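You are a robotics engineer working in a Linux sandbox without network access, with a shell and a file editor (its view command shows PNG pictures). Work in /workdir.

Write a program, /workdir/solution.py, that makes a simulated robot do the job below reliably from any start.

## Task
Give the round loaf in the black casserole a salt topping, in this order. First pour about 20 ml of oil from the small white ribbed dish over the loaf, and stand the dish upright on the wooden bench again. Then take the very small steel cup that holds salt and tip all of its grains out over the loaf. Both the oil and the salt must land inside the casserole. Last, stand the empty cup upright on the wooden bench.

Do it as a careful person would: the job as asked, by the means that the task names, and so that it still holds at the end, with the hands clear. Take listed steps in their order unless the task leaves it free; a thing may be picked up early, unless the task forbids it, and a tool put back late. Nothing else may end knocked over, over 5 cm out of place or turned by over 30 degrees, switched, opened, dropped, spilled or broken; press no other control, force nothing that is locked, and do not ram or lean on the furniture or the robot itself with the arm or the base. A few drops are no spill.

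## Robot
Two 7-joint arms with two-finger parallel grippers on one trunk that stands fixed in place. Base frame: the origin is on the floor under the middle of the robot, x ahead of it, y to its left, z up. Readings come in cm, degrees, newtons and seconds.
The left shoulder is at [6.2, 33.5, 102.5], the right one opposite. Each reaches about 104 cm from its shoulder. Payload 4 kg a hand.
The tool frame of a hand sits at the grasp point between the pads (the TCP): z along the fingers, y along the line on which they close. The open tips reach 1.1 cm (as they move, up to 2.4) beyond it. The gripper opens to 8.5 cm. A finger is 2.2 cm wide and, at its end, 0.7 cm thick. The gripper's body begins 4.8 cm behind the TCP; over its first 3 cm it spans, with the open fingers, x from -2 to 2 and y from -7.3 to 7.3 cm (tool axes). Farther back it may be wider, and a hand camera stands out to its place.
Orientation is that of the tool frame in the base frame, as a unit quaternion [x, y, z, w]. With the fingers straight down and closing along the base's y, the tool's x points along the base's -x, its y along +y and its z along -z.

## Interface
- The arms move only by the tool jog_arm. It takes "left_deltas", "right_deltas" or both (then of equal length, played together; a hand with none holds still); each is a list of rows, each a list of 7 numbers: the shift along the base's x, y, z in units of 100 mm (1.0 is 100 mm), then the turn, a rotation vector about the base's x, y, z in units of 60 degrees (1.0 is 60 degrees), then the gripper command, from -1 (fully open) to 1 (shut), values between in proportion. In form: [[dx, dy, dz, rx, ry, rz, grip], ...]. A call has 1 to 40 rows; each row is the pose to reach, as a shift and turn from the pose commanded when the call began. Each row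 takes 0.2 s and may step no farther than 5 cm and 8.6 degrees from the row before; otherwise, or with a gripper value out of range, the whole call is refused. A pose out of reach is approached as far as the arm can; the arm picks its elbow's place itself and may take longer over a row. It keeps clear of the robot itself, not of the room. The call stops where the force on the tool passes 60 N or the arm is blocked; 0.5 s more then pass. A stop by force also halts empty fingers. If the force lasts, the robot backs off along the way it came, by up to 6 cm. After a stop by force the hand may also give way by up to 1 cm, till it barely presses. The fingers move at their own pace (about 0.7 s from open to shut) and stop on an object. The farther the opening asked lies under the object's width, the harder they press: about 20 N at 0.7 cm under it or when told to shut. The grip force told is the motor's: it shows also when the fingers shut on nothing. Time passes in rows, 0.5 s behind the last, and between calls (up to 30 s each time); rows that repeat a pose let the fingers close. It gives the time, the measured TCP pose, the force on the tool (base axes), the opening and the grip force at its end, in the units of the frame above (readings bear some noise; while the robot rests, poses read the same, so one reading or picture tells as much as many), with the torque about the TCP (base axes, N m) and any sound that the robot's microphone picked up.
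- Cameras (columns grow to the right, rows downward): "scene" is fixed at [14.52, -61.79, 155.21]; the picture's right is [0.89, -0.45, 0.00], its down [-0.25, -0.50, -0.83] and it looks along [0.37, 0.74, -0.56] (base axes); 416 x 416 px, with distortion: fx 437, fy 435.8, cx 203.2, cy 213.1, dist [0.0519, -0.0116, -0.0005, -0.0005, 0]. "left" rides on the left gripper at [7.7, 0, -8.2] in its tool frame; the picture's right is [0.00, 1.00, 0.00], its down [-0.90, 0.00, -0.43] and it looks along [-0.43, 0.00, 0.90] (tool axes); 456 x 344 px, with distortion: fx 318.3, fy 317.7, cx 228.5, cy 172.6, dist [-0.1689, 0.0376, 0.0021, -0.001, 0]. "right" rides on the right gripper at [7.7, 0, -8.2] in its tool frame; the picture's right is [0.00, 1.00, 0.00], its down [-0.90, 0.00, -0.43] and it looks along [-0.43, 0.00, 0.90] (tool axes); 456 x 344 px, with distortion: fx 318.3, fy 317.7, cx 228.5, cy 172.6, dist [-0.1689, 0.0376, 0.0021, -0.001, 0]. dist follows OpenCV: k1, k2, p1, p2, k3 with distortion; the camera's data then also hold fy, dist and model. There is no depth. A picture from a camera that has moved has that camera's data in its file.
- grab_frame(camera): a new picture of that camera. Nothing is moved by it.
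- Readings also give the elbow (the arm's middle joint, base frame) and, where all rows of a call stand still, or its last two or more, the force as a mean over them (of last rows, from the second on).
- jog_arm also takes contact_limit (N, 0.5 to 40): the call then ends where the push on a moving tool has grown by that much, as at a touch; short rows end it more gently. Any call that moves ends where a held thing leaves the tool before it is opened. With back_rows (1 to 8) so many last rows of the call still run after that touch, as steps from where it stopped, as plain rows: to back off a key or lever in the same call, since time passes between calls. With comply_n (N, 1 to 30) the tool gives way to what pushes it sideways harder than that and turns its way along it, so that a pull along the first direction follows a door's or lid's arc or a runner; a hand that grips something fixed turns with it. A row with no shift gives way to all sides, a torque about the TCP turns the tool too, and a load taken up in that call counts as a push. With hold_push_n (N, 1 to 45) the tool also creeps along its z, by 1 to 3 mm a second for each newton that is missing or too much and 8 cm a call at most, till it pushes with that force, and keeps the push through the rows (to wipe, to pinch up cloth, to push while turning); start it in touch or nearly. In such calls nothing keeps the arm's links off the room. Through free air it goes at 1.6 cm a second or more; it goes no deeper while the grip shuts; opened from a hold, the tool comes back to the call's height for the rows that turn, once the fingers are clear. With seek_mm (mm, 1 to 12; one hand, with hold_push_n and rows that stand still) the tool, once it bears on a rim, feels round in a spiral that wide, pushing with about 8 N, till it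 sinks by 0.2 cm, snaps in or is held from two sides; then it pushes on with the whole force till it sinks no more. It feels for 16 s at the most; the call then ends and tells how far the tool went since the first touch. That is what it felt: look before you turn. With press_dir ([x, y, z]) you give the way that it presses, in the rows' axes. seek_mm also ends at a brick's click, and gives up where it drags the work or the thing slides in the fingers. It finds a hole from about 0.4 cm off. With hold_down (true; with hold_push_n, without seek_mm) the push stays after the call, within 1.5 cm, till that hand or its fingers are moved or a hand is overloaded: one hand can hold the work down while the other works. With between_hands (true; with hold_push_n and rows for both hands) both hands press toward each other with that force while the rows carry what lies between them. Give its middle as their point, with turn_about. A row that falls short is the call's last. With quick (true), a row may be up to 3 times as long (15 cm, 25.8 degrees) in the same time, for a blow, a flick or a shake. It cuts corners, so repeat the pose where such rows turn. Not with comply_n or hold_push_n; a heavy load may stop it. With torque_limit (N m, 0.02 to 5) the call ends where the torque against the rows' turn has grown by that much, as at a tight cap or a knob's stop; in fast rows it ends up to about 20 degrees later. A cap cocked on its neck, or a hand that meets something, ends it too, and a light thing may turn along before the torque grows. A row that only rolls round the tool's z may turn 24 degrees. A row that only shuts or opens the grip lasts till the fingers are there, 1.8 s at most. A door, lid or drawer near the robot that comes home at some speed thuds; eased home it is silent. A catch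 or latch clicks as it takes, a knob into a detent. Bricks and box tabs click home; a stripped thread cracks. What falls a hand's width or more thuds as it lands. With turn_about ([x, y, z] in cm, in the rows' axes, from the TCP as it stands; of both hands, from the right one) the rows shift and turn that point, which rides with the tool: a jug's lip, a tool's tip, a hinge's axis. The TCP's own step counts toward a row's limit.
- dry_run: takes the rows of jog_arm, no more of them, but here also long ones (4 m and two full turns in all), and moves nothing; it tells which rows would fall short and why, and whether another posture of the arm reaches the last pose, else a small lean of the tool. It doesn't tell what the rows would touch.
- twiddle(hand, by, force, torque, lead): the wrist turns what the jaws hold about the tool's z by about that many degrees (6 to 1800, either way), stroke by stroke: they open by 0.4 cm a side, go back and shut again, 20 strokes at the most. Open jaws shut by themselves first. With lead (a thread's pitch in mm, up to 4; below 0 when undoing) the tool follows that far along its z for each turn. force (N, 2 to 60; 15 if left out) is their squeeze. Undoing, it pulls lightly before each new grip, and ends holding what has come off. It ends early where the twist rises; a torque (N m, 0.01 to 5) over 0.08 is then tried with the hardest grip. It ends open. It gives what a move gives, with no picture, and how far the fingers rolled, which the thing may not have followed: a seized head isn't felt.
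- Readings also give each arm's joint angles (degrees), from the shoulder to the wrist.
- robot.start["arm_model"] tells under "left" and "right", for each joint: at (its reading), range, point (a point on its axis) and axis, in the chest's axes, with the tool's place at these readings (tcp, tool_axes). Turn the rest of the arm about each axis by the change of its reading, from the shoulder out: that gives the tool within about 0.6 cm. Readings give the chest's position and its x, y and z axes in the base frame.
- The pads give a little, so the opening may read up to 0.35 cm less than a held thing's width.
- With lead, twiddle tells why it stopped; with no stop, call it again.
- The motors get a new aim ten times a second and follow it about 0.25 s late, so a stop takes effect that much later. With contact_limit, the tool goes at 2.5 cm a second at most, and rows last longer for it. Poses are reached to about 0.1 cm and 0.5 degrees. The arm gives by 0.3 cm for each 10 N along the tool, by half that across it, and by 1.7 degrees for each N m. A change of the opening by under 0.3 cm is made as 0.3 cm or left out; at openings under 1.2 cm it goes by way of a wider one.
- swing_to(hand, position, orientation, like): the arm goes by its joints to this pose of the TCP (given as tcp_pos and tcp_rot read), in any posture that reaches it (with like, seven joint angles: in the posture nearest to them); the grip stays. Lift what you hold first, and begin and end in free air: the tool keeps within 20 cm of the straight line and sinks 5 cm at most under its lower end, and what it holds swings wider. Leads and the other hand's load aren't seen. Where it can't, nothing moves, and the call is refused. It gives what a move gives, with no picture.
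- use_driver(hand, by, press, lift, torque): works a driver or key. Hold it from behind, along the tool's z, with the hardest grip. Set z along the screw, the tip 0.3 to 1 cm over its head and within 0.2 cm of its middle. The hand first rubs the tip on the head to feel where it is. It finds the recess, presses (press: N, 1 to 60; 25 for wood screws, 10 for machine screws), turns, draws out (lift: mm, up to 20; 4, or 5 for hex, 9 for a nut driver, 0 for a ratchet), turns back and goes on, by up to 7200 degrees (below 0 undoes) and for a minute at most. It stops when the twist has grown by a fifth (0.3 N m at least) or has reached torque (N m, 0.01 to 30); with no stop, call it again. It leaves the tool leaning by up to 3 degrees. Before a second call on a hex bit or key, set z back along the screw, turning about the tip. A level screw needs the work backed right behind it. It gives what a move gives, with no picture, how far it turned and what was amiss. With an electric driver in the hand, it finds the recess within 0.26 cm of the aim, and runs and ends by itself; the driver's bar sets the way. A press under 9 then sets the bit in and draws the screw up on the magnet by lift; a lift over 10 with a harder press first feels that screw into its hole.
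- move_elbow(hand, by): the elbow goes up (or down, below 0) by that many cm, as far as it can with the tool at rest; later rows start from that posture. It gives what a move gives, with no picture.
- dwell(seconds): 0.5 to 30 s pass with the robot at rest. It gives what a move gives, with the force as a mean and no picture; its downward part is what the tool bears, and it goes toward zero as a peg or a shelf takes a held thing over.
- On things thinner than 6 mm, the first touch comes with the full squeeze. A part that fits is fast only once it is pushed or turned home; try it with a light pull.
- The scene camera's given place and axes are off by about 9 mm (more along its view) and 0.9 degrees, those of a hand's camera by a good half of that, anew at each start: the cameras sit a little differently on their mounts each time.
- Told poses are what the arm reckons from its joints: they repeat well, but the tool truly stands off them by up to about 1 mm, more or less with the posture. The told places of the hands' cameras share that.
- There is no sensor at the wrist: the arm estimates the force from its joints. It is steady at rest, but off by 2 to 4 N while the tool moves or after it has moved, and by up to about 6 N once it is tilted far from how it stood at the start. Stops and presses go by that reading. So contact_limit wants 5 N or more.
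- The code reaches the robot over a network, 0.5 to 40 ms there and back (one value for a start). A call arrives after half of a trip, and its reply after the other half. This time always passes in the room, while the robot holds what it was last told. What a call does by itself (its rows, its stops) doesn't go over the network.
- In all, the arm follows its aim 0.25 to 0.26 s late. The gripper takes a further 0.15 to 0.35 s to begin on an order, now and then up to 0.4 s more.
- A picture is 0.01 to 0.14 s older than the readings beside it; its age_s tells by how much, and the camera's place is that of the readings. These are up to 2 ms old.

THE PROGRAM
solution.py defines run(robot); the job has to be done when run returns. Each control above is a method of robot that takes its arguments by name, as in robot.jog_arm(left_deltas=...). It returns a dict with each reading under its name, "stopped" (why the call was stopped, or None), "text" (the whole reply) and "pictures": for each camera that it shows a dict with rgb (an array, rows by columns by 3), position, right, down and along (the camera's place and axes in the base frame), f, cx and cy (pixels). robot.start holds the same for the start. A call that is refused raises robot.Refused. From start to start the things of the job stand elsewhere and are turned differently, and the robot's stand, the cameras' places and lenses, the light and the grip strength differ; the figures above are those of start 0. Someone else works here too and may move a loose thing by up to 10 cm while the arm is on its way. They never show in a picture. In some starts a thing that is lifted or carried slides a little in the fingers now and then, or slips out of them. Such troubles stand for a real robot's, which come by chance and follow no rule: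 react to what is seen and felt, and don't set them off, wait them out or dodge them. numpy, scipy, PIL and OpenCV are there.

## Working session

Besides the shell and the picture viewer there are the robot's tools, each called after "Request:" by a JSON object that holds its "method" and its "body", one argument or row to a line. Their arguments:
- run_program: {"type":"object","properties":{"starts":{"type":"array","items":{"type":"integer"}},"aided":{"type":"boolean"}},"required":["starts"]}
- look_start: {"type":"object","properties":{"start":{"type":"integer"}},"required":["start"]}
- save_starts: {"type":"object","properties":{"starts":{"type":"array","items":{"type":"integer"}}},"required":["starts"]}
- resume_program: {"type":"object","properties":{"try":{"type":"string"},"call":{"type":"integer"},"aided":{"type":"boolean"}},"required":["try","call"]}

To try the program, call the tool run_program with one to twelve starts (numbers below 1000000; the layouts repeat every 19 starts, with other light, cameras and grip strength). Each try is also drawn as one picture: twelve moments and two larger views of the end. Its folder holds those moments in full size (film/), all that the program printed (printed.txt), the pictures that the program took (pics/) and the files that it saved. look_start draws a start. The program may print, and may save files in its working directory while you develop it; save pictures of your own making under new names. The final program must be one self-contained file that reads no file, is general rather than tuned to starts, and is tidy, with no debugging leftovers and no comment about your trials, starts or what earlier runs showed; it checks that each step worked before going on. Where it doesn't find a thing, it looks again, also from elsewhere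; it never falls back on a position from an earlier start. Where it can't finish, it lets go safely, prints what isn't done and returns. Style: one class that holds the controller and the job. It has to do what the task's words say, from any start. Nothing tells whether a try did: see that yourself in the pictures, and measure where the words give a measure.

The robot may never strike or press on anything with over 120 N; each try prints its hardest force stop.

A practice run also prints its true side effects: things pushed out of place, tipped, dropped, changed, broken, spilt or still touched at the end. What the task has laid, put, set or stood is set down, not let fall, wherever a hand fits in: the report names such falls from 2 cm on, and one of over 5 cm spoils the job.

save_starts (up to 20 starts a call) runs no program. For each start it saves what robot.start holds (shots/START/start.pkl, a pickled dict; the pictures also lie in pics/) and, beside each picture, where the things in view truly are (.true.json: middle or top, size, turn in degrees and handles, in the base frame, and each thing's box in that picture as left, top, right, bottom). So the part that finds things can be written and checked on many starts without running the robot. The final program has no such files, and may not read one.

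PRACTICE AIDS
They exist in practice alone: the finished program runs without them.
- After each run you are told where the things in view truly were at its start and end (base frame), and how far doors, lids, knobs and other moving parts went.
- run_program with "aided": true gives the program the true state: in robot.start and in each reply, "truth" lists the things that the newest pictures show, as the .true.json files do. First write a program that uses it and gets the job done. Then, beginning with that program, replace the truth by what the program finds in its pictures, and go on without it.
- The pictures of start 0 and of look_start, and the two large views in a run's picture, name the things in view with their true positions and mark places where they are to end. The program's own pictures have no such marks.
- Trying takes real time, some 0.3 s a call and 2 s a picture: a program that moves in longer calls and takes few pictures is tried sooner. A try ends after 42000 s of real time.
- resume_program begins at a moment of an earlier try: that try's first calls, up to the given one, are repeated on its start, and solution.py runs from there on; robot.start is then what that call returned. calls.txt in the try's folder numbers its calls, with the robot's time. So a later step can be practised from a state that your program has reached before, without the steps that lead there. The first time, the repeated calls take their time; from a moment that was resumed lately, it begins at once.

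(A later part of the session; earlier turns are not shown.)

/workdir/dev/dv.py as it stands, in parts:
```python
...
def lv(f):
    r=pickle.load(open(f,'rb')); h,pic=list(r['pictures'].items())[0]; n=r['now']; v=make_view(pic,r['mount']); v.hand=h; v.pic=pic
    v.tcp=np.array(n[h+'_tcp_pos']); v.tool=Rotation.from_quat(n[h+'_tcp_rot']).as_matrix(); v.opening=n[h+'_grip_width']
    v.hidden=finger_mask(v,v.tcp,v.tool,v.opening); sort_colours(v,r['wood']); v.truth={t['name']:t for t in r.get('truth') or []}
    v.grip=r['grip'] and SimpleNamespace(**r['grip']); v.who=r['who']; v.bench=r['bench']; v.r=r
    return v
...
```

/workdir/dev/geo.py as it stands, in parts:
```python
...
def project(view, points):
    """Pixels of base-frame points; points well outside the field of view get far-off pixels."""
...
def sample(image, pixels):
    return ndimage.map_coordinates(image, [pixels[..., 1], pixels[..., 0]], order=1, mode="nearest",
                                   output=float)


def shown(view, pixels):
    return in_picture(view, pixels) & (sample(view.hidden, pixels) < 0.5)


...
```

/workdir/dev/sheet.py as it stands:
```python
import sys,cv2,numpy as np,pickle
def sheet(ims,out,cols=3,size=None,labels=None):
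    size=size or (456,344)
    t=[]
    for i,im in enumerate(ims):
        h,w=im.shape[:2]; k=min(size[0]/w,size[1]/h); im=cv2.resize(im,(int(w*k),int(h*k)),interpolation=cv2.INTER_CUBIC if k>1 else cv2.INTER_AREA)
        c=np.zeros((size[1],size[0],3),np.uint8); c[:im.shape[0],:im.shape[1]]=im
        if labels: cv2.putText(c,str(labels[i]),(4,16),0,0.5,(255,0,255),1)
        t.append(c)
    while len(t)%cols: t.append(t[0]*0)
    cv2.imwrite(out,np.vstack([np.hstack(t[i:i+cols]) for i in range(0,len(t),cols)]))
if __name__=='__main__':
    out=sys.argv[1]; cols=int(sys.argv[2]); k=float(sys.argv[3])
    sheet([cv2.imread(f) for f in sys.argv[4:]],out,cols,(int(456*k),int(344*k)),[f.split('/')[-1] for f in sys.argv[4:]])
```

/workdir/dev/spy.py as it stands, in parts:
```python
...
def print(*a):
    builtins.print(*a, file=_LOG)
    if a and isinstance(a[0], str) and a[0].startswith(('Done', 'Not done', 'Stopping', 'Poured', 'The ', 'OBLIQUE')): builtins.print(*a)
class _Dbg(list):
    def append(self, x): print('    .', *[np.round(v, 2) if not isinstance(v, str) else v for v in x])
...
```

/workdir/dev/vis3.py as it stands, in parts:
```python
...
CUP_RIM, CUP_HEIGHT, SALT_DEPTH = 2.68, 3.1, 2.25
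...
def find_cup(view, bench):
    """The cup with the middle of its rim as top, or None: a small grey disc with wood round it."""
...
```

```bash
cd /workdir && cat > dev/t35.py <<'EOF'
exec(open('dev/dv.py').read())
pos=glob.glob('runs/02[67]_*/q[012].pkl')+['runs/029_start103/p28.pkl','runs/036_start112/p29.pkl','runs/036_start113/p28.pkl']
neg=glob.glob('runs/028_*/q[012].pkl')
for d in glob.glob('runs/029_*')+glob.glob('runs/03[568]_*'):
    for l in open(d+'/log.txt'):
        if "['is_empty'" in l:
            f=f"{d}/{l.split()[2]}.pkl"
            if f not in pos: neg.append(f)
def load(fs):
    o=[]
    for f in sorted(fs): v=lv(f); o.append((v,find_cup(v,v.bench).top))
    return o
P,N=load(pos),load(neg)
def score(view,top,w,R,sig,order):
    x, y = np.mgrid[-1.4:1.41:0.05, -1.4:1.41:0.05]
    pixels = project(view, top + np.stack([x, y, 0 * x + 0.3 - CUP_HEIGHT], -1))
    floor = (np.hypot(x, y) <= R) & shown(view, pixels)
    distance = np.linalg.norm(top - view.eye)
    smooth = cv2.GaussianBlur(view.rgb@np.array(w,float), (0, 0), sig * view.lens[0, 0] / distance)
    bright = np.log(sample(smooth, pixels[floor]) + 15)
    shading = np.stack([x ** 0, x, y, x * x, x * y, y * y][:order], -1)[floor]
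    return (bright - shading @ np.linalg.lstsq(shading, bright, rcond=None)[0]).max()
for w,R,sig,order in product(([1/3]*3,[0,0,1],[.3,0,.7]),(1.25,1.3,1.35),(0.04,0.07),(3,6)):
    p=np.sort([score(v,t,w,R,sig,order) for v,t in P]); n=np.sort([score(v,t,w,R,sig,order) for v,t in N])
    print(np.round(w,1),R,sig,order,p[:3],n[-3:],round(p[0]/n[-2],1))
EOF
python3 dev/t35.py
```

```text
[0.3 0.3 0.3] 1.25 0.04 3 [0.06 0.09 0.17] [0.08 0.08 0.08] 0.7
[0.3 0.3 0.3] 1.25 0.04 6 [0.09 0.15 0.22] [0.06 0.06 0.07] 1.4
[0.3 0.3 0.3] 1.25 0.07 3 [0.05 0.11 0.17] [0.07 0.07 0.07] 0.8
[0.3 0.3 0.3] 1.25 0.07 6 [0.08 0.16 0.22] [0.05 0.05 0.05] 1.7
[0.3 0.3 0.3] 1.3 0.04 3 [0.09 0.22 0.29] [0.08 0.09 0.09] 1.1
[0.3 0.3 0.3] 1.3 0.04 6 [0.17 0.28 0.34] [0.07 0.07 0.08] 2.5
[0.3 0.3 0.3] 1.3 0.07 3 [0.06 0.2  0.25] [0.07 0.07 0.08] 0.9
[0.3 0.3 0.3] 1.3 0.07 6 [0.14 0.26 0.3 ] [0.07 0.08 0.1 ] 1.8
[0.3 0.3 0.3] 1.35 0.04 3 [0.16 0.34 0.38] [0.1 0.1 0.1] 1.6
[0.3 0.3 0.3] 1.35 0.04 6 [0.24 0.4  0.43] [0.09 0.16 0.17] 1.5
[0.3 0.3 0.3] 1.35 0.07 3 [0.11 0.28 0.3 ] [0.09 0.14 0.15] 0.8
[0.3 0.3 0.3] 1.35 0.07 6 [0.19 0.34 0.35] [0.18 0.21 0.22] 0.9
[0 0 1] 1.25 0.04 3 [0.06 0.14 0.19] [0.09 0.09 0.1 ] 0.7
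[0 0 1] 1.25 0.04 6 [0.12 0.19 0.24] [0.08 0.08 0.08] 1.5
[0 0 1] 1.25 0.07 3 [0.05 0.15 0.19] [0.06 0.07 0.08] 0.7
[0 0 1] 1.25 0.07 6 [0.11 0.2  0.24] [0.05 0.06 0.06] 1.9
[0 0 1] 1.3 0.04 3 [0.13 0.29 0.35] [0.1  0.1  0.11] 1.3
[0 0 1] 1.3 0.04 6 [0.2  0.34 0.37] [0.08 0.08 0.09] 2.5
[0 0 1] 1.3 0.07 3 [0.1  0.26 0.28] [0.07 0.08 0.09] 1.3
[0 0 1] 1.3 0.07 6 [0.17 0.31 0.33] [0.07 0.08 0.1 ] 2.0
[0 0 1] 1.35 0.04 3 [0.2  0.41 0.42] [0.11 0.11 0.12] 1.8
[0 0 1] 1.35 0.04 6 [0.28 0.47 0.47] [0.1  0.18 0.18] 1.6
[0 0 1] 1.35 0.07 3 [0.15 0.34 0.35] [0.09 0.16 0.17] 1.0
[0 0 1] 1.35 0.07 6 [0.22 0.38 0.39] [0.18 0.22 0.24] 1.0
[0.3 0.  0.7] 1.25 0.04 3 [0.06 0.12 0.18] [0.08 0.09 0.09] 0.7
[0.3 0.  0.7] 1.25 0.04 6 [0.1  0.17 0.23] [0.07 0.07 0.08] 1.5
[0.3 0.  0.7] 1.25 0.07 3 [0.05 0.13 0.18] [0.06 0.07 0.08] 0.8
[0.3 0.  0.7] 1.25 0.07 6 [0.1  0.18 0.23] [0.05 0.05 0.05] 1.9
[0.3 0.  0.7] 1.3 0.04 3 [0.12 0.25 0.31] [0.09 0.1  0.1 ] 1.2
[0.3 0.  0.7] 1.3 0.04 6 [0.19 0.31 0.36] [0.07 0.08 0.08] 2.4
[0.3 0.  0.7] 1.3 0.07 3 [0.08 0.23 0.27] [0.07 0.08 0.08] 1.1
[0.3 0.  0.7] 1.3 0.07 6 [0.16 0.28 0.31] [0.07 0.08 0.1 ] 2.0
[0.3 0.  0.7] 1.35 0.04 3 [0.18 0.38 0.41] [0.11 0.11 0.11] 1.7
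[0.3 0.  0.7] 1.35 0.04 6 [0.26 0.44 0.45] [0.1  0.17 0.18] 1.6
[0.3 0.  0.7] 1.35 0.07 3 [0.13 0.32 0.32] [0.09 0.15 0.16] 0.9
[0.3 0.  0.7] 1.35 0.07 6 [0.2  0.37 0.38] [0.18 0.22 0.23] 0.9
```

```bash
cd /workdir/dev; ls; cat mk.sh; cat ed.py; wc -l geo.py vis1.py vis2.py vis3.py job.py spy.py; cat geo.py vis1.py
```

```text
base.py
cal0.npy
cam.py
dv.py
e1.py
e10.py
e11.py
e2.py
e3.py
e4.py
e5.py
e6.py
e7.py
e8.py
e9.py
ed.py
geo.py
job.py
mk.sh
old
ps.py
sheet.py
sheet0.png
sheet1.png
sheet2.png
sheet3.png
sheet4.png
slips.py
spy.py
sum.sh
summ.py
t1.py
t10.py
t11.py
t12.py
t13.py
t14.py
t15.py
t16.py
t17.py
t18.py
t19.py
t2.py
t20.py
t21.py
t22.py
t23.py
t24.py
t25.py
t26.py
t27.py
t28.py
t29.py
t3.py
t30.py
t31.py
t32.py
t33.py
t34.py
t35.py
t4.py
t5.py
t6.py
t7.py
t8.py
t9.py
truths.py
v.png
v2.png
vis1.py
vis2.py
vis3.py
cd /workdir; cat dev/geo.py dev/vis1.py dev/vis2.py dev/vis3.py dev/job.py dev/spy.py > solution.py; for a in "$@"; do echo "$a = True" >> solution.py; done; python3 -c "import solution"; rm -f log.txt
def sub(path, old, new):
    s=open(path).read(); assert s.count(old)==1,(path,old[:60],s.count(old)); open(path,'w').write(s.replace(old,new))
def between(path, a, b, new):
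    s=open(path).read(); i=s.index(a); j=s.index(b,i); open(path,'w').write(s[:i]+new+s[j:])
J='dev/job.py'
  197 geo.py
   72 vis1.py
  110 vis2.py
  148 vis3.py
  623 job.py
   69 spy.py
 1219 total
from itertools import product
from types import SimpleNamespace

import cv2
import numpy as np
from scipy import ndimage
from scipy.optimize import brentq, least_squares
from scipy.spatial.transform import Rotation

UP = np.array([0.0, 0.0, 1.0])


# ---------------------------------------------------------------- geometry

def unit(v):
    v = np.asarray(v, float)
    return v / np.linalg.norm(v, axis=-1, keepdims=True)


def turn(axis, degrees):
    """Rotation matrix for a turn about an axis."""
    return Rotation.from_rotvec(unit(axis) * np.radians(degrees)).as_matrix()


def small_turn(vector):
    """Rotation matrix for a rotation vector in degrees."""
    return Rotation.from_rotvec(vector, degrees=True).as_matrix()


def heading(azimuth):
    """Level unit vector(s) for an azimuth in degrees."""
    a = np.radians(azimuth)
    return np.stack([np.cos(a), np.sin(a), np.zeros_like(a)], -1)


def azimuth_of(v):
    return np.degrees(np.arctan2(v[1], v[0]))


def angle_between(a, b):
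    return np.degrees(np.arccos(np.clip(unit(a) @ unit(b), -1, 1)))


def spokes(axis, count):
    """Radial and tangential unit vectors round an axis."""
    first = unit(np.cross([0.1, 1, 0], axis))
    radial = heading(np.arange(count) * 360 / count)[:, :2] @ [first, np.cross(axis, first)]
    return radial, np.cross(axis, radial)


def turn_onto(a, b):
    """The smallest turn that takes direction a to direction b."""
    return turn(np.cross(a, b) + 1e-12, angle_between(a, b))


def tool_axes(azimuth, lean=0.0, roll=0.0):
    """Fingers lean from straight down toward the azimuth; unrolled, the camera is on that side."""
    ahead, c, s = heading(azimuth), np.cos(np.radians(lean)), np.sin(np.radians(lean))
    x, z = ahead * c + UP * s, ahead * s - UP * c
    return np.c_[x, np.cross(z, x), z] @ turn(UP, roll)


def tip_reach(opening):
    """How far the finger tips stand beyond the TCP; they swing on 5.7 cm links."""
    return np.sqrt(5.7 ** 2 - (opening / 2 - 0.6) ** 2) - 3.3


def shifted(pose, by):
    return pose[0] + by, pose[1]


def pose_with(point, place, axes):
    """The pose with these axes that brings a point of the tool frame to a place."""
    return place - axes @ point, axes


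def glide(start, end, step, swing):
    """Poses from start to end, easing in and out, at most step cm and swing degrees apart."""
    shift, spin = end[0] - start[0], Rotation.from_matrix(end[1] @ start[1].T).as_rotvec(degrees=True)
    count = int(1.3 * max(np.linalg.norm(shift) / step, np.linalg.norm(spin) / swing)) + 1
    t = np.arange(1, count + 1) / count
    return [(start[0] + s * shift, small_turn(s * spin) @ start[1]) for s in 0.4 * t + 0.6 * t * t * (3 - 2 * t)]


# ---------------------------------------------------------------- pictures

def make_view(picture, mount=np.zeros(6)):
    """A picture with its camera; mount corrects the camera's place and turn, in its own axes."""
    axes = np.array([picture["right"], picture["down"], picture["along"]], float)
    lens = np.array([[picture["f"], 0, picture["cx"]],
                     [0, picture.get("fy", picture["f"]), picture["cy"]], [0, 0, 1]])
    return SimpleNamespace(
        rgb=np.asarray(picture["rgb"]), lens=lens, dist=np.array(picture.get("dist", [0.0] * 5), float),
        eye=np.array(picture["position"], float) + mount[:3] @ axes, axes=small_turn(mount[3:]) @ axes)


def project(view, points):
    """Pixels of base-frame points; points well outside the field of view get far-off pixels."""
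    c = (np.asarray(points, float) - view.eye) @ view.axes.T
    depth = np.maximum(c[..., 2], 1e-3)
    x, y = c[..., 0] / depth, c[..., 1] / depth
    r = np.minimum(x * x + y * y, 2.0)
    k1, k2, p1, p2, k3 = view.dist
    gain = 1 + r * (k1 + r * (k2 + r * k3))
    u = x * gain + 2 * p1 * np.clip(x * y, -1, 1) + p2 * (r + 2 * np.minimum(x * x, 2))
    v = y * gain + 2 * p2 * np.clip(x * y, -1, 1) + p1 * (r + 2 * np.minimum(y * y, 2))
    return np.stack([u * view.lens[0, 0] + view.lens[0, 2], v * view.lens[1, 1] + view.lens[1, 2]], -1)


def rays(view, pixels):
    stop = (cv2.TERM_CRITERIA_COUNT, 15, 0)
    flat = cv2.undistortPointsIter(np.asarray(pixels, float).reshape(-1, 1, 2), view.lens, view.dist,
                                   None, None, stop).reshape(-1, 2)
    return unit(np.c_[flat, np.ones(len(flat))] @ view.axes)


def on_level(view, pixels, z):
    """Where the pixels' rays meet the level plane at height z."""
    d = rays(view, pixels)
    return view.eye + d * ((z - view.eye[2]) / d[:, 2])[:, None]


def in_picture(view, pixels, border=2):
    h, w = view.rgb.shape[:2]
    u, v = pixels[..., 0], pixels[..., 1]
    return (u >= border) & (u <= w - 1 - border) & (v >= border) & (v <= h - 1 - border)


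def sample(image, pixels):
    return ndimage.map_coordinates(image, [pixels[..., 1], pixels[..., 0]], order=1, mode="nearest",
                                   output=float)


def shown(view, pixels):
    return in_picture(view, pixels) & (sample(view.hidden, pixels) < 0.5)


def snap(image, pixels, normals, reach, past_glints=False):
    """Move each pixel along its normal to the steepest rise of the image; also give that slope."""
    steps = np.arange(-reach - 2, reach + 2.01, 0.5)
    profiles = sample(image, pixels[:, None] + steps[None, :, None] * normals[:, None])
    if past_glints:
        profiles = np.minimum.accumulate(profiles[:, ::-1], axis=1)[:, ::-1]
    slope = 2 * ndimage.gaussian_filter1d(profiles, 1.6, axis=1, order=1)
    rows, best = np.arange(len(pixels)), 4 + slope[:, 4:-4].argmax(1)
    a, b, c = slope[rows, best - 1], slope[rows, best], slope[rows, best + 1]
    peak = (b >= a) & (b >= c)
    shift = steps[best] + np.where(peak, 0.25 * (a - c) / np.minimum(a - 2 * b + c, -1e-6), 0)
    return pixels + shift[:, None] * normals, np.where(peak, b, 0)


def outline_normals(view, points, tangents, outward):
    """Pixels of points on an outline, and the outline's unit normals there, on the outward side."""
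    pixels = project(view, points)
    along = unit(project(view, points + 0.01 * tangents) - pixels + 1e-12)
    normals = along[:, ::-1] * [1, -1]
    side = np.sign(((project(view, points + 0.01 * outward) - pixels) * normals).sum(1) + 1e-12)
    return pixels, normals * side[:, None]


def circle_scores(view, image, centres, axes, radius):
    """For each of these circles, how steadily the image rises outward along it."""
    radial = spokes(np.mean(axes, axis=0), 60)[0]
    radial = unit(radial - (axes @ radial.T)[..., None] * axes[:, None])
    inner, outer = (project(view, centres[:, None] + (radius + gap) * radial) for gap in (-0.08, 0.08))
    rise = np.tanh((sample(image, outer) - sample(image, inner)) / 15)
    return ((rise - 0.15) * shown(view, outer)).sum(1)


def soften(misfit):
    """Misfits in pixels, the large ones shrunk so that stray edges pull little."""
    return misfit / (1 + misfit ** 2) ** 0.25


def fit_ring(views, images, centre, axis, radius, doubt, reaches, lean_doubt=0.001):
    """Fit a circle to edges where the images rise outward; gives its centre, axis and the share that fits."""
    radial, tangents = spokes(axis, 120)
    x, doubt = np.zeros(6), np.r_[np.ones(3) * doubt, [lean_doubt] * 3]

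    def ring(y):
        return centre + y[:3] + radius * radial @ small_turn(y[3:]).T

    for reach in reaches:
        found = []
        for view, image in zip(views, images):
            pixels, normals = outline_normals(view, ring(x), tangents, radial)
            edges, strength = snap(image, pixels, normals, reach)
            shows = shown(view, pixels)
            found.append((view, edges, normals, shows & (strength > 2), shows.sum()))

        def misfit(y):
            return np.concatenate([((project(view, ring(y)) - edges) * normals).sum(1)[good]
                                   for view, edges, normals, good, _ in found])

        x = least_squares(lambda y: np.r_[soften(misfit(y)), 2 * y / doubt], x, x_scale=doubt).x
    support = (np.abs(misfit(x)) < 2).sum() / max(sum(f[4] for f in found), 50)
    return centre + x[:3], small_turn(x[3:]) @ axis, support


# ---------------------------------------------------------------- the hand in its own picture

def pad_edges(opening):
    """Points on the finger pads' edges (tool frame), their directions and their brighter sides."""
    face, tip = opening / 2 - 0.08, tip_reach(opening)
    lines = [([1.0, face + 0.26, tip], [1.0, face + 0.7, tip], [0, 0, 1], 5),
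             ([0.8, face, tip], [-0.55, face, tip], [0, -1, 1], 10),
             ([-0.9, face, tip - 0.6], [-0.9, face, tip - 2.6], [-1, -1, 0], 12),
             ([1.0, face + 0.3, tip - 0.3], [1.0, face + 0.3, tip - 3.1], [0, 1, 0], 12),
             ([1.0, face + 0.4, tip - 3.48], [1.0, face + 0.7, tip - 3.48], [0, 0, 1], 4)]
    rows = [np.r_[point, unit(np.subtract(b, a)), bright] * np.tile([1, side, 1], 3)
            for side in (-1, 1) for a, b, bright, count in lines for point in np.linspace(a, b, count)]
    return np.hsplit(np.array(rows), 3)


def fit_mount(picture, tcp, axes, opening):
    """How the hand's camera sits off its told place, from the open pads; None if they don't show."""
    points, tangents, bright = (part @ axes.T for part in pad_edges(opening))
    points = points + tcp
    view = make_view(picture)
    red = view.rgb[..., 0].astype(np.float32)
    normals = outline_normals(view, points, tangents, bright)[1]
    slopes = [ndimage.gaussian_filter(red, 1.6, order=order) for order in ((0, 1), (1, 0))]
    shifts = np.mgrid[-1.2:1.21:0.08, -1.2:1.21:0.08, -2:2.01:0.2].reshape(3, -1).T
    pixels = project(view, points - (shifts @ view.axes)[:, None])
    rise = sum(sample(slopes[k], pixels) * normals[:, k] for k in (0, 1))
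    mount = np.r_[shifts[np.tanh(rise / 5).sum(1).argmax()], 0, 0, 0]
    for reach in (4, 2.5, 2):
        pixels, normals = outline_normals(make_view(picture, mount), points, tangents, bright)
        edges, strength = snap(red, pixels, normals, reach)

        def misfit(m):
            return ((project(make_view(picture, m), points) - edges) * normals).sum(1)[strength > 2.5]

        mount = least_squares(lambda m: np.r_[misfit(m), m / [0.6, 0.6, 1.0, 0.6, 0.6, 0.6]], mount,
                              loss="soft_l1", f_scale=0.6).x
    return mount if (np.abs(misfit(mount)) < 1).sum() > 0.65 * len(points) else None


def finger_blocks(opening):
    """Corner points (tool frame) of convex blocks that cover the fingers and their links."""
    half, tip = opening / 2, tip_reach(opening)
    sections = [(1.1, [(half, tip), (half + 0.75, tip), (half + 0.75, tip - 4), (half, tip - 4)]),
                (0.8, [(half + 0.5, tip - 0.8), (half + 1.35, tip - 1.3), (half + 1.35, tip - 4.2),
                       (half + 0.5, tip - 4.2)]),
                (1.9, [(half + 0.1, tip - 4.1), (half + 1.2, tip - 4.1), (half + 1.3, tip - 4.8),
                       (2.0, -6.6), (0.4, -6.6)]),
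                (1.35, [(half + 1.0, tip - 4.0), (half + 2.5, tip - 4.1), (half + 3.0, tip - 4.5),
                        (6.8, tip - 9), (6.8, tip - 10), (3, -8)])]
    return [np.array([(x, side * y, z) for x in (-width, width) for y, z in outline])
            for side in (-1, 1) for width, outline in sections]


def finger_mask(view, tcp, axes, opening, margin=5):
    """Pixels that the hand's own fingers may hide."""
    mask = np.zeros(view.rgb.shape[:2], np.uint8)
    for block in finger_blocks(opening):
        share = np.linspace(0, 1, 5)[:, None, None, None]
        points = (share * block[:, None] + (1 - share) * block[None]).reshape(-1, 3)
        pixels = project(view, tcp + points @ axes.T)
        cv2.fillConvexPoly(mask, cv2.convexHull(np.clip(pixels, -2000, 2000).astype(np.int32)), 1)
    return cv2.dilate(mask, np.ones((2 * margin + 1,) * 2, np.uint8)) > 0


def hand_points(opening):
    """Points on the outside of the hand, its camera and the wrist (tool frame)."""
    wrist = [3.9 * heading(np.arange(0, 360, 30)) + z * UP for z in range(-31, -6, 3)]
    boxes = [((6.5, 9.8), (-2, 2), (-8, -11)), ((3.6, 8), (-4.6, 0, 4.6), (-13.4, -16.4)),
             ((-5.5,), (-2, 2), (-8, -11.7))]
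    return np.vstack(finger_blocks(opening) + wrist + [list(product(*box)) for box in boxes])
```

```bash
cd /workdir/dev; cat vis2.py vis3.py
```

```text
# ---------------------------------------------------------------- the oil dish

DISH_RIM, DISH_BEAD, DISH_HEIGHT, DISH_FLOOR = 4.25, 0.25, 4.6, 3.75
DISH_WALL = ([-DISH_FLOOR, -1.1, -0.7, 0.0], [3.75, 3.88, 4.0, 4.05])
NO_OIL = 3 * DISH_FLOOR         # an oil depth at which only the rim is fitted
DISH_SAG = 2.3                  # degrees by which the soft pads let the pinched dish droop


def wall_radius(z):
    """Inner radius of the dish at a height counted from its top."""
    return np.interp(z, *DISH_WALL)


def oil_volume(depth, tilt=0.0):
    """Millilitres under a surface that crosses the dish's axis `depth` below its top."""
    z = -DISH_FLOOR * (np.arange(1000) + 0.5) / 1000
    r = wall_radius(z)
    cut = np.clip((z + depth) / max(np.tan(np.radians(tilt)), 1e-3) / r, -1, 1)
    return float((r * r * (np.arccos(cut) - cut * np.sqrt(1 - cut * cut))).mean() * DISH_FLOOR)


def level_for(volume, tilt):
    """The depth at which that much oil stands in the dish."""
    return brentq(lambda depth: oil_volume(depth, tilt) - max(volume, 0.1), -5, 20)


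def tilt_that_keeps(volume):
    """The tilt at which the dish runs over until that much oil is left in it."""
    return brentq(lambda tilt: oil_volume(3.75 * np.tan(np.radians(tilt)), tilt) - max(volume, 3), 0, 85)


def dish_outlines(view, top, axis, depth):
    """The rim's outer edge and the oil's edge: points, and which of them the camera can see."""
    radial, _ = spokes(axis, 120)
    bead = top - DISH_BEAD * axis + DISH_RIM * radial
    sight = unit(bead - view.eye)
    out, down = (sight * radial).sum(1), -sight @ axis
    rim = bead + DISH_BEAD * unit(radial * down[:, None] + axis * out[:, None])
    z = np.full(len(radial), -depth)
    for _ in range(3):
        z = -depth - wall_radius(z) * radial[:, 2] / axis[2]
    oil = top + z[:, None] * axis + wall_radius(z)[:, None] * radial
    shows = (z > 0.15 - DISH_FLOOR) & (z < -0.3) & (out > 0.1)
    return (rim, out > -0.06), (oil, shows)


def oil_depth(view, top, axis):
    """Rough depth of the oil: where the far wall, followed downward, first turns dark."""
    depths = np.arange(1.2, DISH_FLOOR, 0.04)
    outlines = [dish_outlines(view, top, axis, depth)[1] for depth in depths]
    pixels = project(view, [points for points, _ in outlines])
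    clear = shown(view, pixels).all(0) & outlines[len(depths) // 2][1]
    darkest = np.minimum.accumulate(sample(view.rgb[..., 2], pixels[:, clear]), axis=0).sum(1)
    return depths[ndimage.gaussian_filter1d(darkest, 2, order=1).argmin()]


def fit_dish(view, state, doubt, reaches):
    """Fit the numbers x in state(x) = (top, axis, oil depth) to the edges of the rim and of the oil.

    doubt tells how far from zero each number may be; reaches how many pixels each pass searches.
    """
    blue = view.rgb[..., 2].astype(np.float32)
    x, doubt = np.zeros(len(doubt)), np.array(doubt)
    for reach in reaches:
        radial, tangents = spokes(state(x)[1], 120)
        found = []
        for (points, shows), is_oil in zip(dish_outlines(view, *state(x)), (False, True)):
            pixels, normals = outline_normals(view, points, tangents, radial)
            edges, strength = snap(blue if is_oil else -blue, pixels, normals, reach, past_glints=is_oil)
            shows &= shown(view, pixels)
            found.append((edges, normals, shows & (strength > 2.5), shows.sum()))

        def misfits(y):
            return [((project(view, points) - edges) * normals).sum(1)[good]
                    for (points, _), (edges, normals, good, _) in zip(dish_outlines(view, *state(y)), found)]

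        x = least_squares(lambda y: np.r_[soften(np.concatenate(misfits(y))), 2 * y / doubt], x, x_scale=doubt).x
    support = [(np.abs(m) < 1.5).sum() / max(f[3], 20) for m, f in zip(misfits(x), found)]
    top, axis, depth = state(x)
    return SimpleNamespace(x=x, top=top, depth=depth, rim_support=support[0], oil_support=support[1],
                           volume=oil_volume(depth, angle_between(axis, UP)))


def fit_standing_dish(view, guess, height_doubt):
    """Fit an upright dish: first its rim alone, then with the oil in it."""
    size, doubt = view.lens[0, 0] / np.linalg.norm(guess - view.eye), [1, 1, height_doubt]
    top = fit_dish(view, lambda x: (guess + x, UP, NO_OIL), doubt, (0.7 * size, 0.35 * size, 3)).top
    depth = oil_depth(view, top, UP)
    return fit_dish(view, lambda x: (top + x[:3], UP, depth + x[3]), doubt + [0.5], (4, 3, 2.5))


def fit_held_dish(view, lying, last_seat):
    """Fit a pinched dish whose top and axis are lying(seat); gives its seat (sag, swing, slide) and the fit."""
    seats = np.array(list(product([DISH_SAG], range(-24, 25, 2), np.arange(-0.1, 2.2, 0.1))))
    tops, axes = np.array([lying(seat) for seat in seats]).transpose(1, 0, 2)
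    blue = view.rgb[..., 2].astype(np.float32)
    scores = circle_scores(view, -blue, tops - DISH_BEAD * axes, axes, DISH_RIM + DISH_BEAD)
    seat, depth = seats[(scores - np.abs(seats - last_seat) @ [0, 0.3, 3]).argmax()], NO_OIL

    def state(x):
        top, axis = lying(seat + x[:3])
        return top + [x[4], x[5], 0], axis, depth + x[3]

    for swing, slide in ((3, 0.2), (1.5, 0.08), (1.5, 0.08)):
        dish = fit_dish(view, state, [0.2, swing, slide, 0.5, 0.04, 0.04], (5, 3, 2.5))
        seat = seat + dish.x[:3] * [0, 1, 1]
        depth = oil_depth(view, *lying(seat))
    return seat, dish


# ---------------------------------------------------------------- things on the bench

POT_RIM, POT_HEIGHT = 12.1, 11.1
CUP_RIM, CUP_HEIGHT, SALT_DEPTH = 2.68, 3.1, 2.25
CELL = 0.3
PLAN = np.mgrid[10:90:CELL, -80:80:CELL].transpose(1, 2, 0)


def tints(rgb):
    """Redness, yellowness and brightness of each pixel, as logarithms."""
    r, g, b = np.log(cv2.GaussianBlur(rgb, (0, 0), 1.0).astype(np.float32) + 4).transpose(2, 0, 1)
    return np.stack([r - g, g - b, g])


def wood_tint(rgb):
    """The tint of the bench in a picture that shows much of it."""
    red, yellow, bright = tint = tints(rgb)
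    likely = (yellow > 0.35) & (red > 0.08) & (bright > np.median(bright)) & (rgb[..., 0] < 250)
    return np.median(tint[:, likely], axis=1)


def sort_colours(view, wood):
    """Mark the view's pixels as grey, oil or wood, judged against this camera's wood colour."""
    red, yellow, bright = tints(view.rgb) - wood[:, None, None]
    view.yellow = 100 * yellow
    view.grey = yellow < -0.25
    view.oil = (yellow > -0.15) & (red < -0.12) & (bright < 0.0) & (view.rgb[..., 0] < 240)
    view.wood = ~view.grey & ~view.oil & (bright > -0.9) & (red < 0.2)


def warmth(view):
    """Red less blue: near zero on steel and its glints, high on wood, bread and cream enamel."""
    return view.rgb[..., 0].astype(np.float32) - view.rgb[..., 2]


def hide_drum(view, top, axis, radius, height):
    """Add a held round thing to what hides the bench in a view."""
    ring = top + (radius + 0.4) * spokes(axis, 24)[0]
    pixels = np.clip(project(view, np.r_[ring, ring - height * axis]), -2000, 2000).astype(np.int32)
    view.hidden = cv2.fillConvexPoly(view.hidden.astype(np.uint8), cv2.convexHull(pixels), 1) > 0


def plan_view(view, z, *masks):
    """Masks of the picture laid on the level plane at height z; the first result is what is seen."""
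    pixels = project(view, np.dstack([PLAN, np.full(PLAN.shape[:2], z)])).astype(np.float32)
    seen, *laid = (cv2.remap(mask.astype(np.float32), pixels, None, cv2.INTER_LINEAR)
                   for mask in (~view.hidden, *masks))
    return [seen] + [layer * seen for layer in laid]


def ring_share(layer, seen, inner, outer):
    """For each cell, the share of the ring round it that the layer covers."""
    n = int(outer / CELL)
    r = CELL * np.hypot(*np.mgrid[-n:n + 1, -n:n + 1])
    ring = ((r >= inner) & (r <= outer)).astype(np.float32)
    covered, visible = (cv2.filter2D(m, -1, ring / ring.sum(), borderType=cv2.BORDER_CONSTANT)
                        for m in (layer, seen))
    return covered / np.maximum(visible, 0.6)


def best_cells(score, z, least):
    """Up to three places where a score peaks, the best first."""
    peaks = np.argwhere((score > least) & (score == ndimage.maximum_filter(score, 15)))
    peaks = sorted(peaks, key=lambda cell: -score[tuple(cell)])[:3]
    return [np.r_[PLAN[tuple(cell)], z] for cell in peaks]


def find_pot(views, heights):
    """The middle of the casserole's rim, or None: a pale ring of that size with no wood in it."""
    best, centre = 0.25, None
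    for z in heights:
        seen, grey, wood = np.mean([plan_view(view, z, view.grey, view.wood) for view in views], axis=0)
        score = (ring_share(grey, seen, POT_RIM - 1.2, POT_RIM - 0.2) - ring_share(wood, seen, 6, POT_RIM - 1)
                 - ring_share(grey, seen, POT_RIM + 0.4, POT_RIM + 1.4))
        if score.max() > best:
            best, centre = score.max(), best_cells(score, z, 0)[0]
    if centre is None:
        return None
    centre, _, support = fit_ring(views, [view.yellow for view in views], centre, UP, POT_RIM, 1.5, (9, 6, 4, 3))
    DEBUG.append(('pot', best, support))
    return centre if support > 0.35 else None


def find_handles(views, pot):
    """The direction in which the casserole's two black handles lie."""
    azimuths = np.arange(0, 360, 3)
    points = pot + 14.6 * heading(azimuths) - 1.2 * UP
    dark = sum((sample(view.rgb[..., 0], project(view, points)) < 70) & shown(view, project(view, points))
               for view in views)
    both_ends = ndimage.gaussian_filter1d(dark.reshape(2, -1).sum(0).astype(float), 4, mode="wrap")
    return heading(azimuths[both_ends.argmax()])


def floor_is_bare(view, top):
    """Whether the standing cup's floor is an even grey, with no pale grain on it."""
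    x, y = np.mgrid[-1.3:1.31:0.05, -1.3:1.31:0.05]
    pixels = project(view, top + np.stack([x, y, 0 * x + 0.3 - CUP_HEIGHT], -1))
    floor = (np.hypot(x, y) <= 1.3) & shown(view, pixels)
    if floor.mean() < 0.6:
        return False
    distance = np.linalg.norm(top - view.eye)
    smooth = cv2.GaussianBlur(view.rgb.mean(2), (0, 0), 0.06 * view.lens[0, 0] / distance)
    bright = np.log(sample(smooth, pixels[floor]) + 15)
    shading = np.stack([x ** 0, x, y, x * x, x * y, y * y], -1)[floor]
    specks = bright - shading @ np.linalg.lstsq(shading, bright, rcond=None)[0]
    DEBUG.append(('specks', specks.max(), 0.007 * distance))
    return specks.max() < 0.007 * distance      # from farther off, glints on the wall blur into the floor


def find_cup(view, bench):
    """The cup with the middle of its rim as top, or None: a small grey disc with wood round it."""
    z = bench + CUP_HEIGHT
    seen, grey, wood = plan_view(view, z, view.grey, view.wood)
    score = ring_share(grey, seen, 0, CUP_RIM - 0.4) * ring_share(wood, seen, CUP_RIM + 0.2, CUP_RIM + 1.0)
    for guess in best_cells(score, z, 0.35):
        size = view.lens[0, 0] / np.linalg.norm(guess - view.eye)
        top, _, support = fit_ring([view], [warmth(view)], guess, UP, CUP_RIM, [1, 1, 0.4],
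                                   (0.6 * size, 0.3 * size, 3, 3))
        DEBUG.append(('cup', score.max(), support))
        if support > 0.6 and abs(top[2] - z) < 1.2:
            return SimpleNamespace(top=top, depth=SALT_DEPTH, empty=floor_is_bare(view, top))
    return None


def find_dish(view, bench):
    """The dish as fit_dish gives it, or None: a white ring round oil, with wood outside."""
    z = bench + DISH_HEIGHT
    seen, grey, wood, oil = plan_view(view, z, view.grey, view.wood, view.oil)
    score = (ring_share(grey, seen, DISH_RIM - 0.3, DISH_RIM + 0.2)
             * ring_share(wood, seen, DISH_RIM + 0.5, DISH_RIM + 1.2)
             * np.minimum(ring_share(oil, seen, 0, DISH_RIM - 0.6) / 0.15, 1))
    for guess in best_cells(score, z, 0.15):
        dish = fit_standing_dish(view, guess, 0.4)
        DEBUG.append(('dish', score.max(), dish.rim_support, dish.oil_support))
        if dish.rim_support > 0.6 and abs(dish.top[2] - z) < 1.2:
            return dish
    return None


def fit_held_cup(view, top, axis):
    """The top and the axis of a cup that has shifted a little from these, and the share of its rim that fits."""
    image = warmth(view) + 0.25 * view.rgb[..., 0]
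    shifts = np.mgrid[-1.6:1.61:0.16, -1.6:1.61:0.16, -2.1:0.61:0.3].reshape(3, -1).T
    scores = circle_scores(view, image, top + shifts, 0 * shifts + axis, CUP_RIM)
    guess = top + shifts[(scores - 2 * np.linalg.norm(shifts, axis=1)).argmax()]
    return fit_ring([view], [image], guess, axis, CUP_RIM, 0.5, (7, 4, 3), lean_doubt=6)
```

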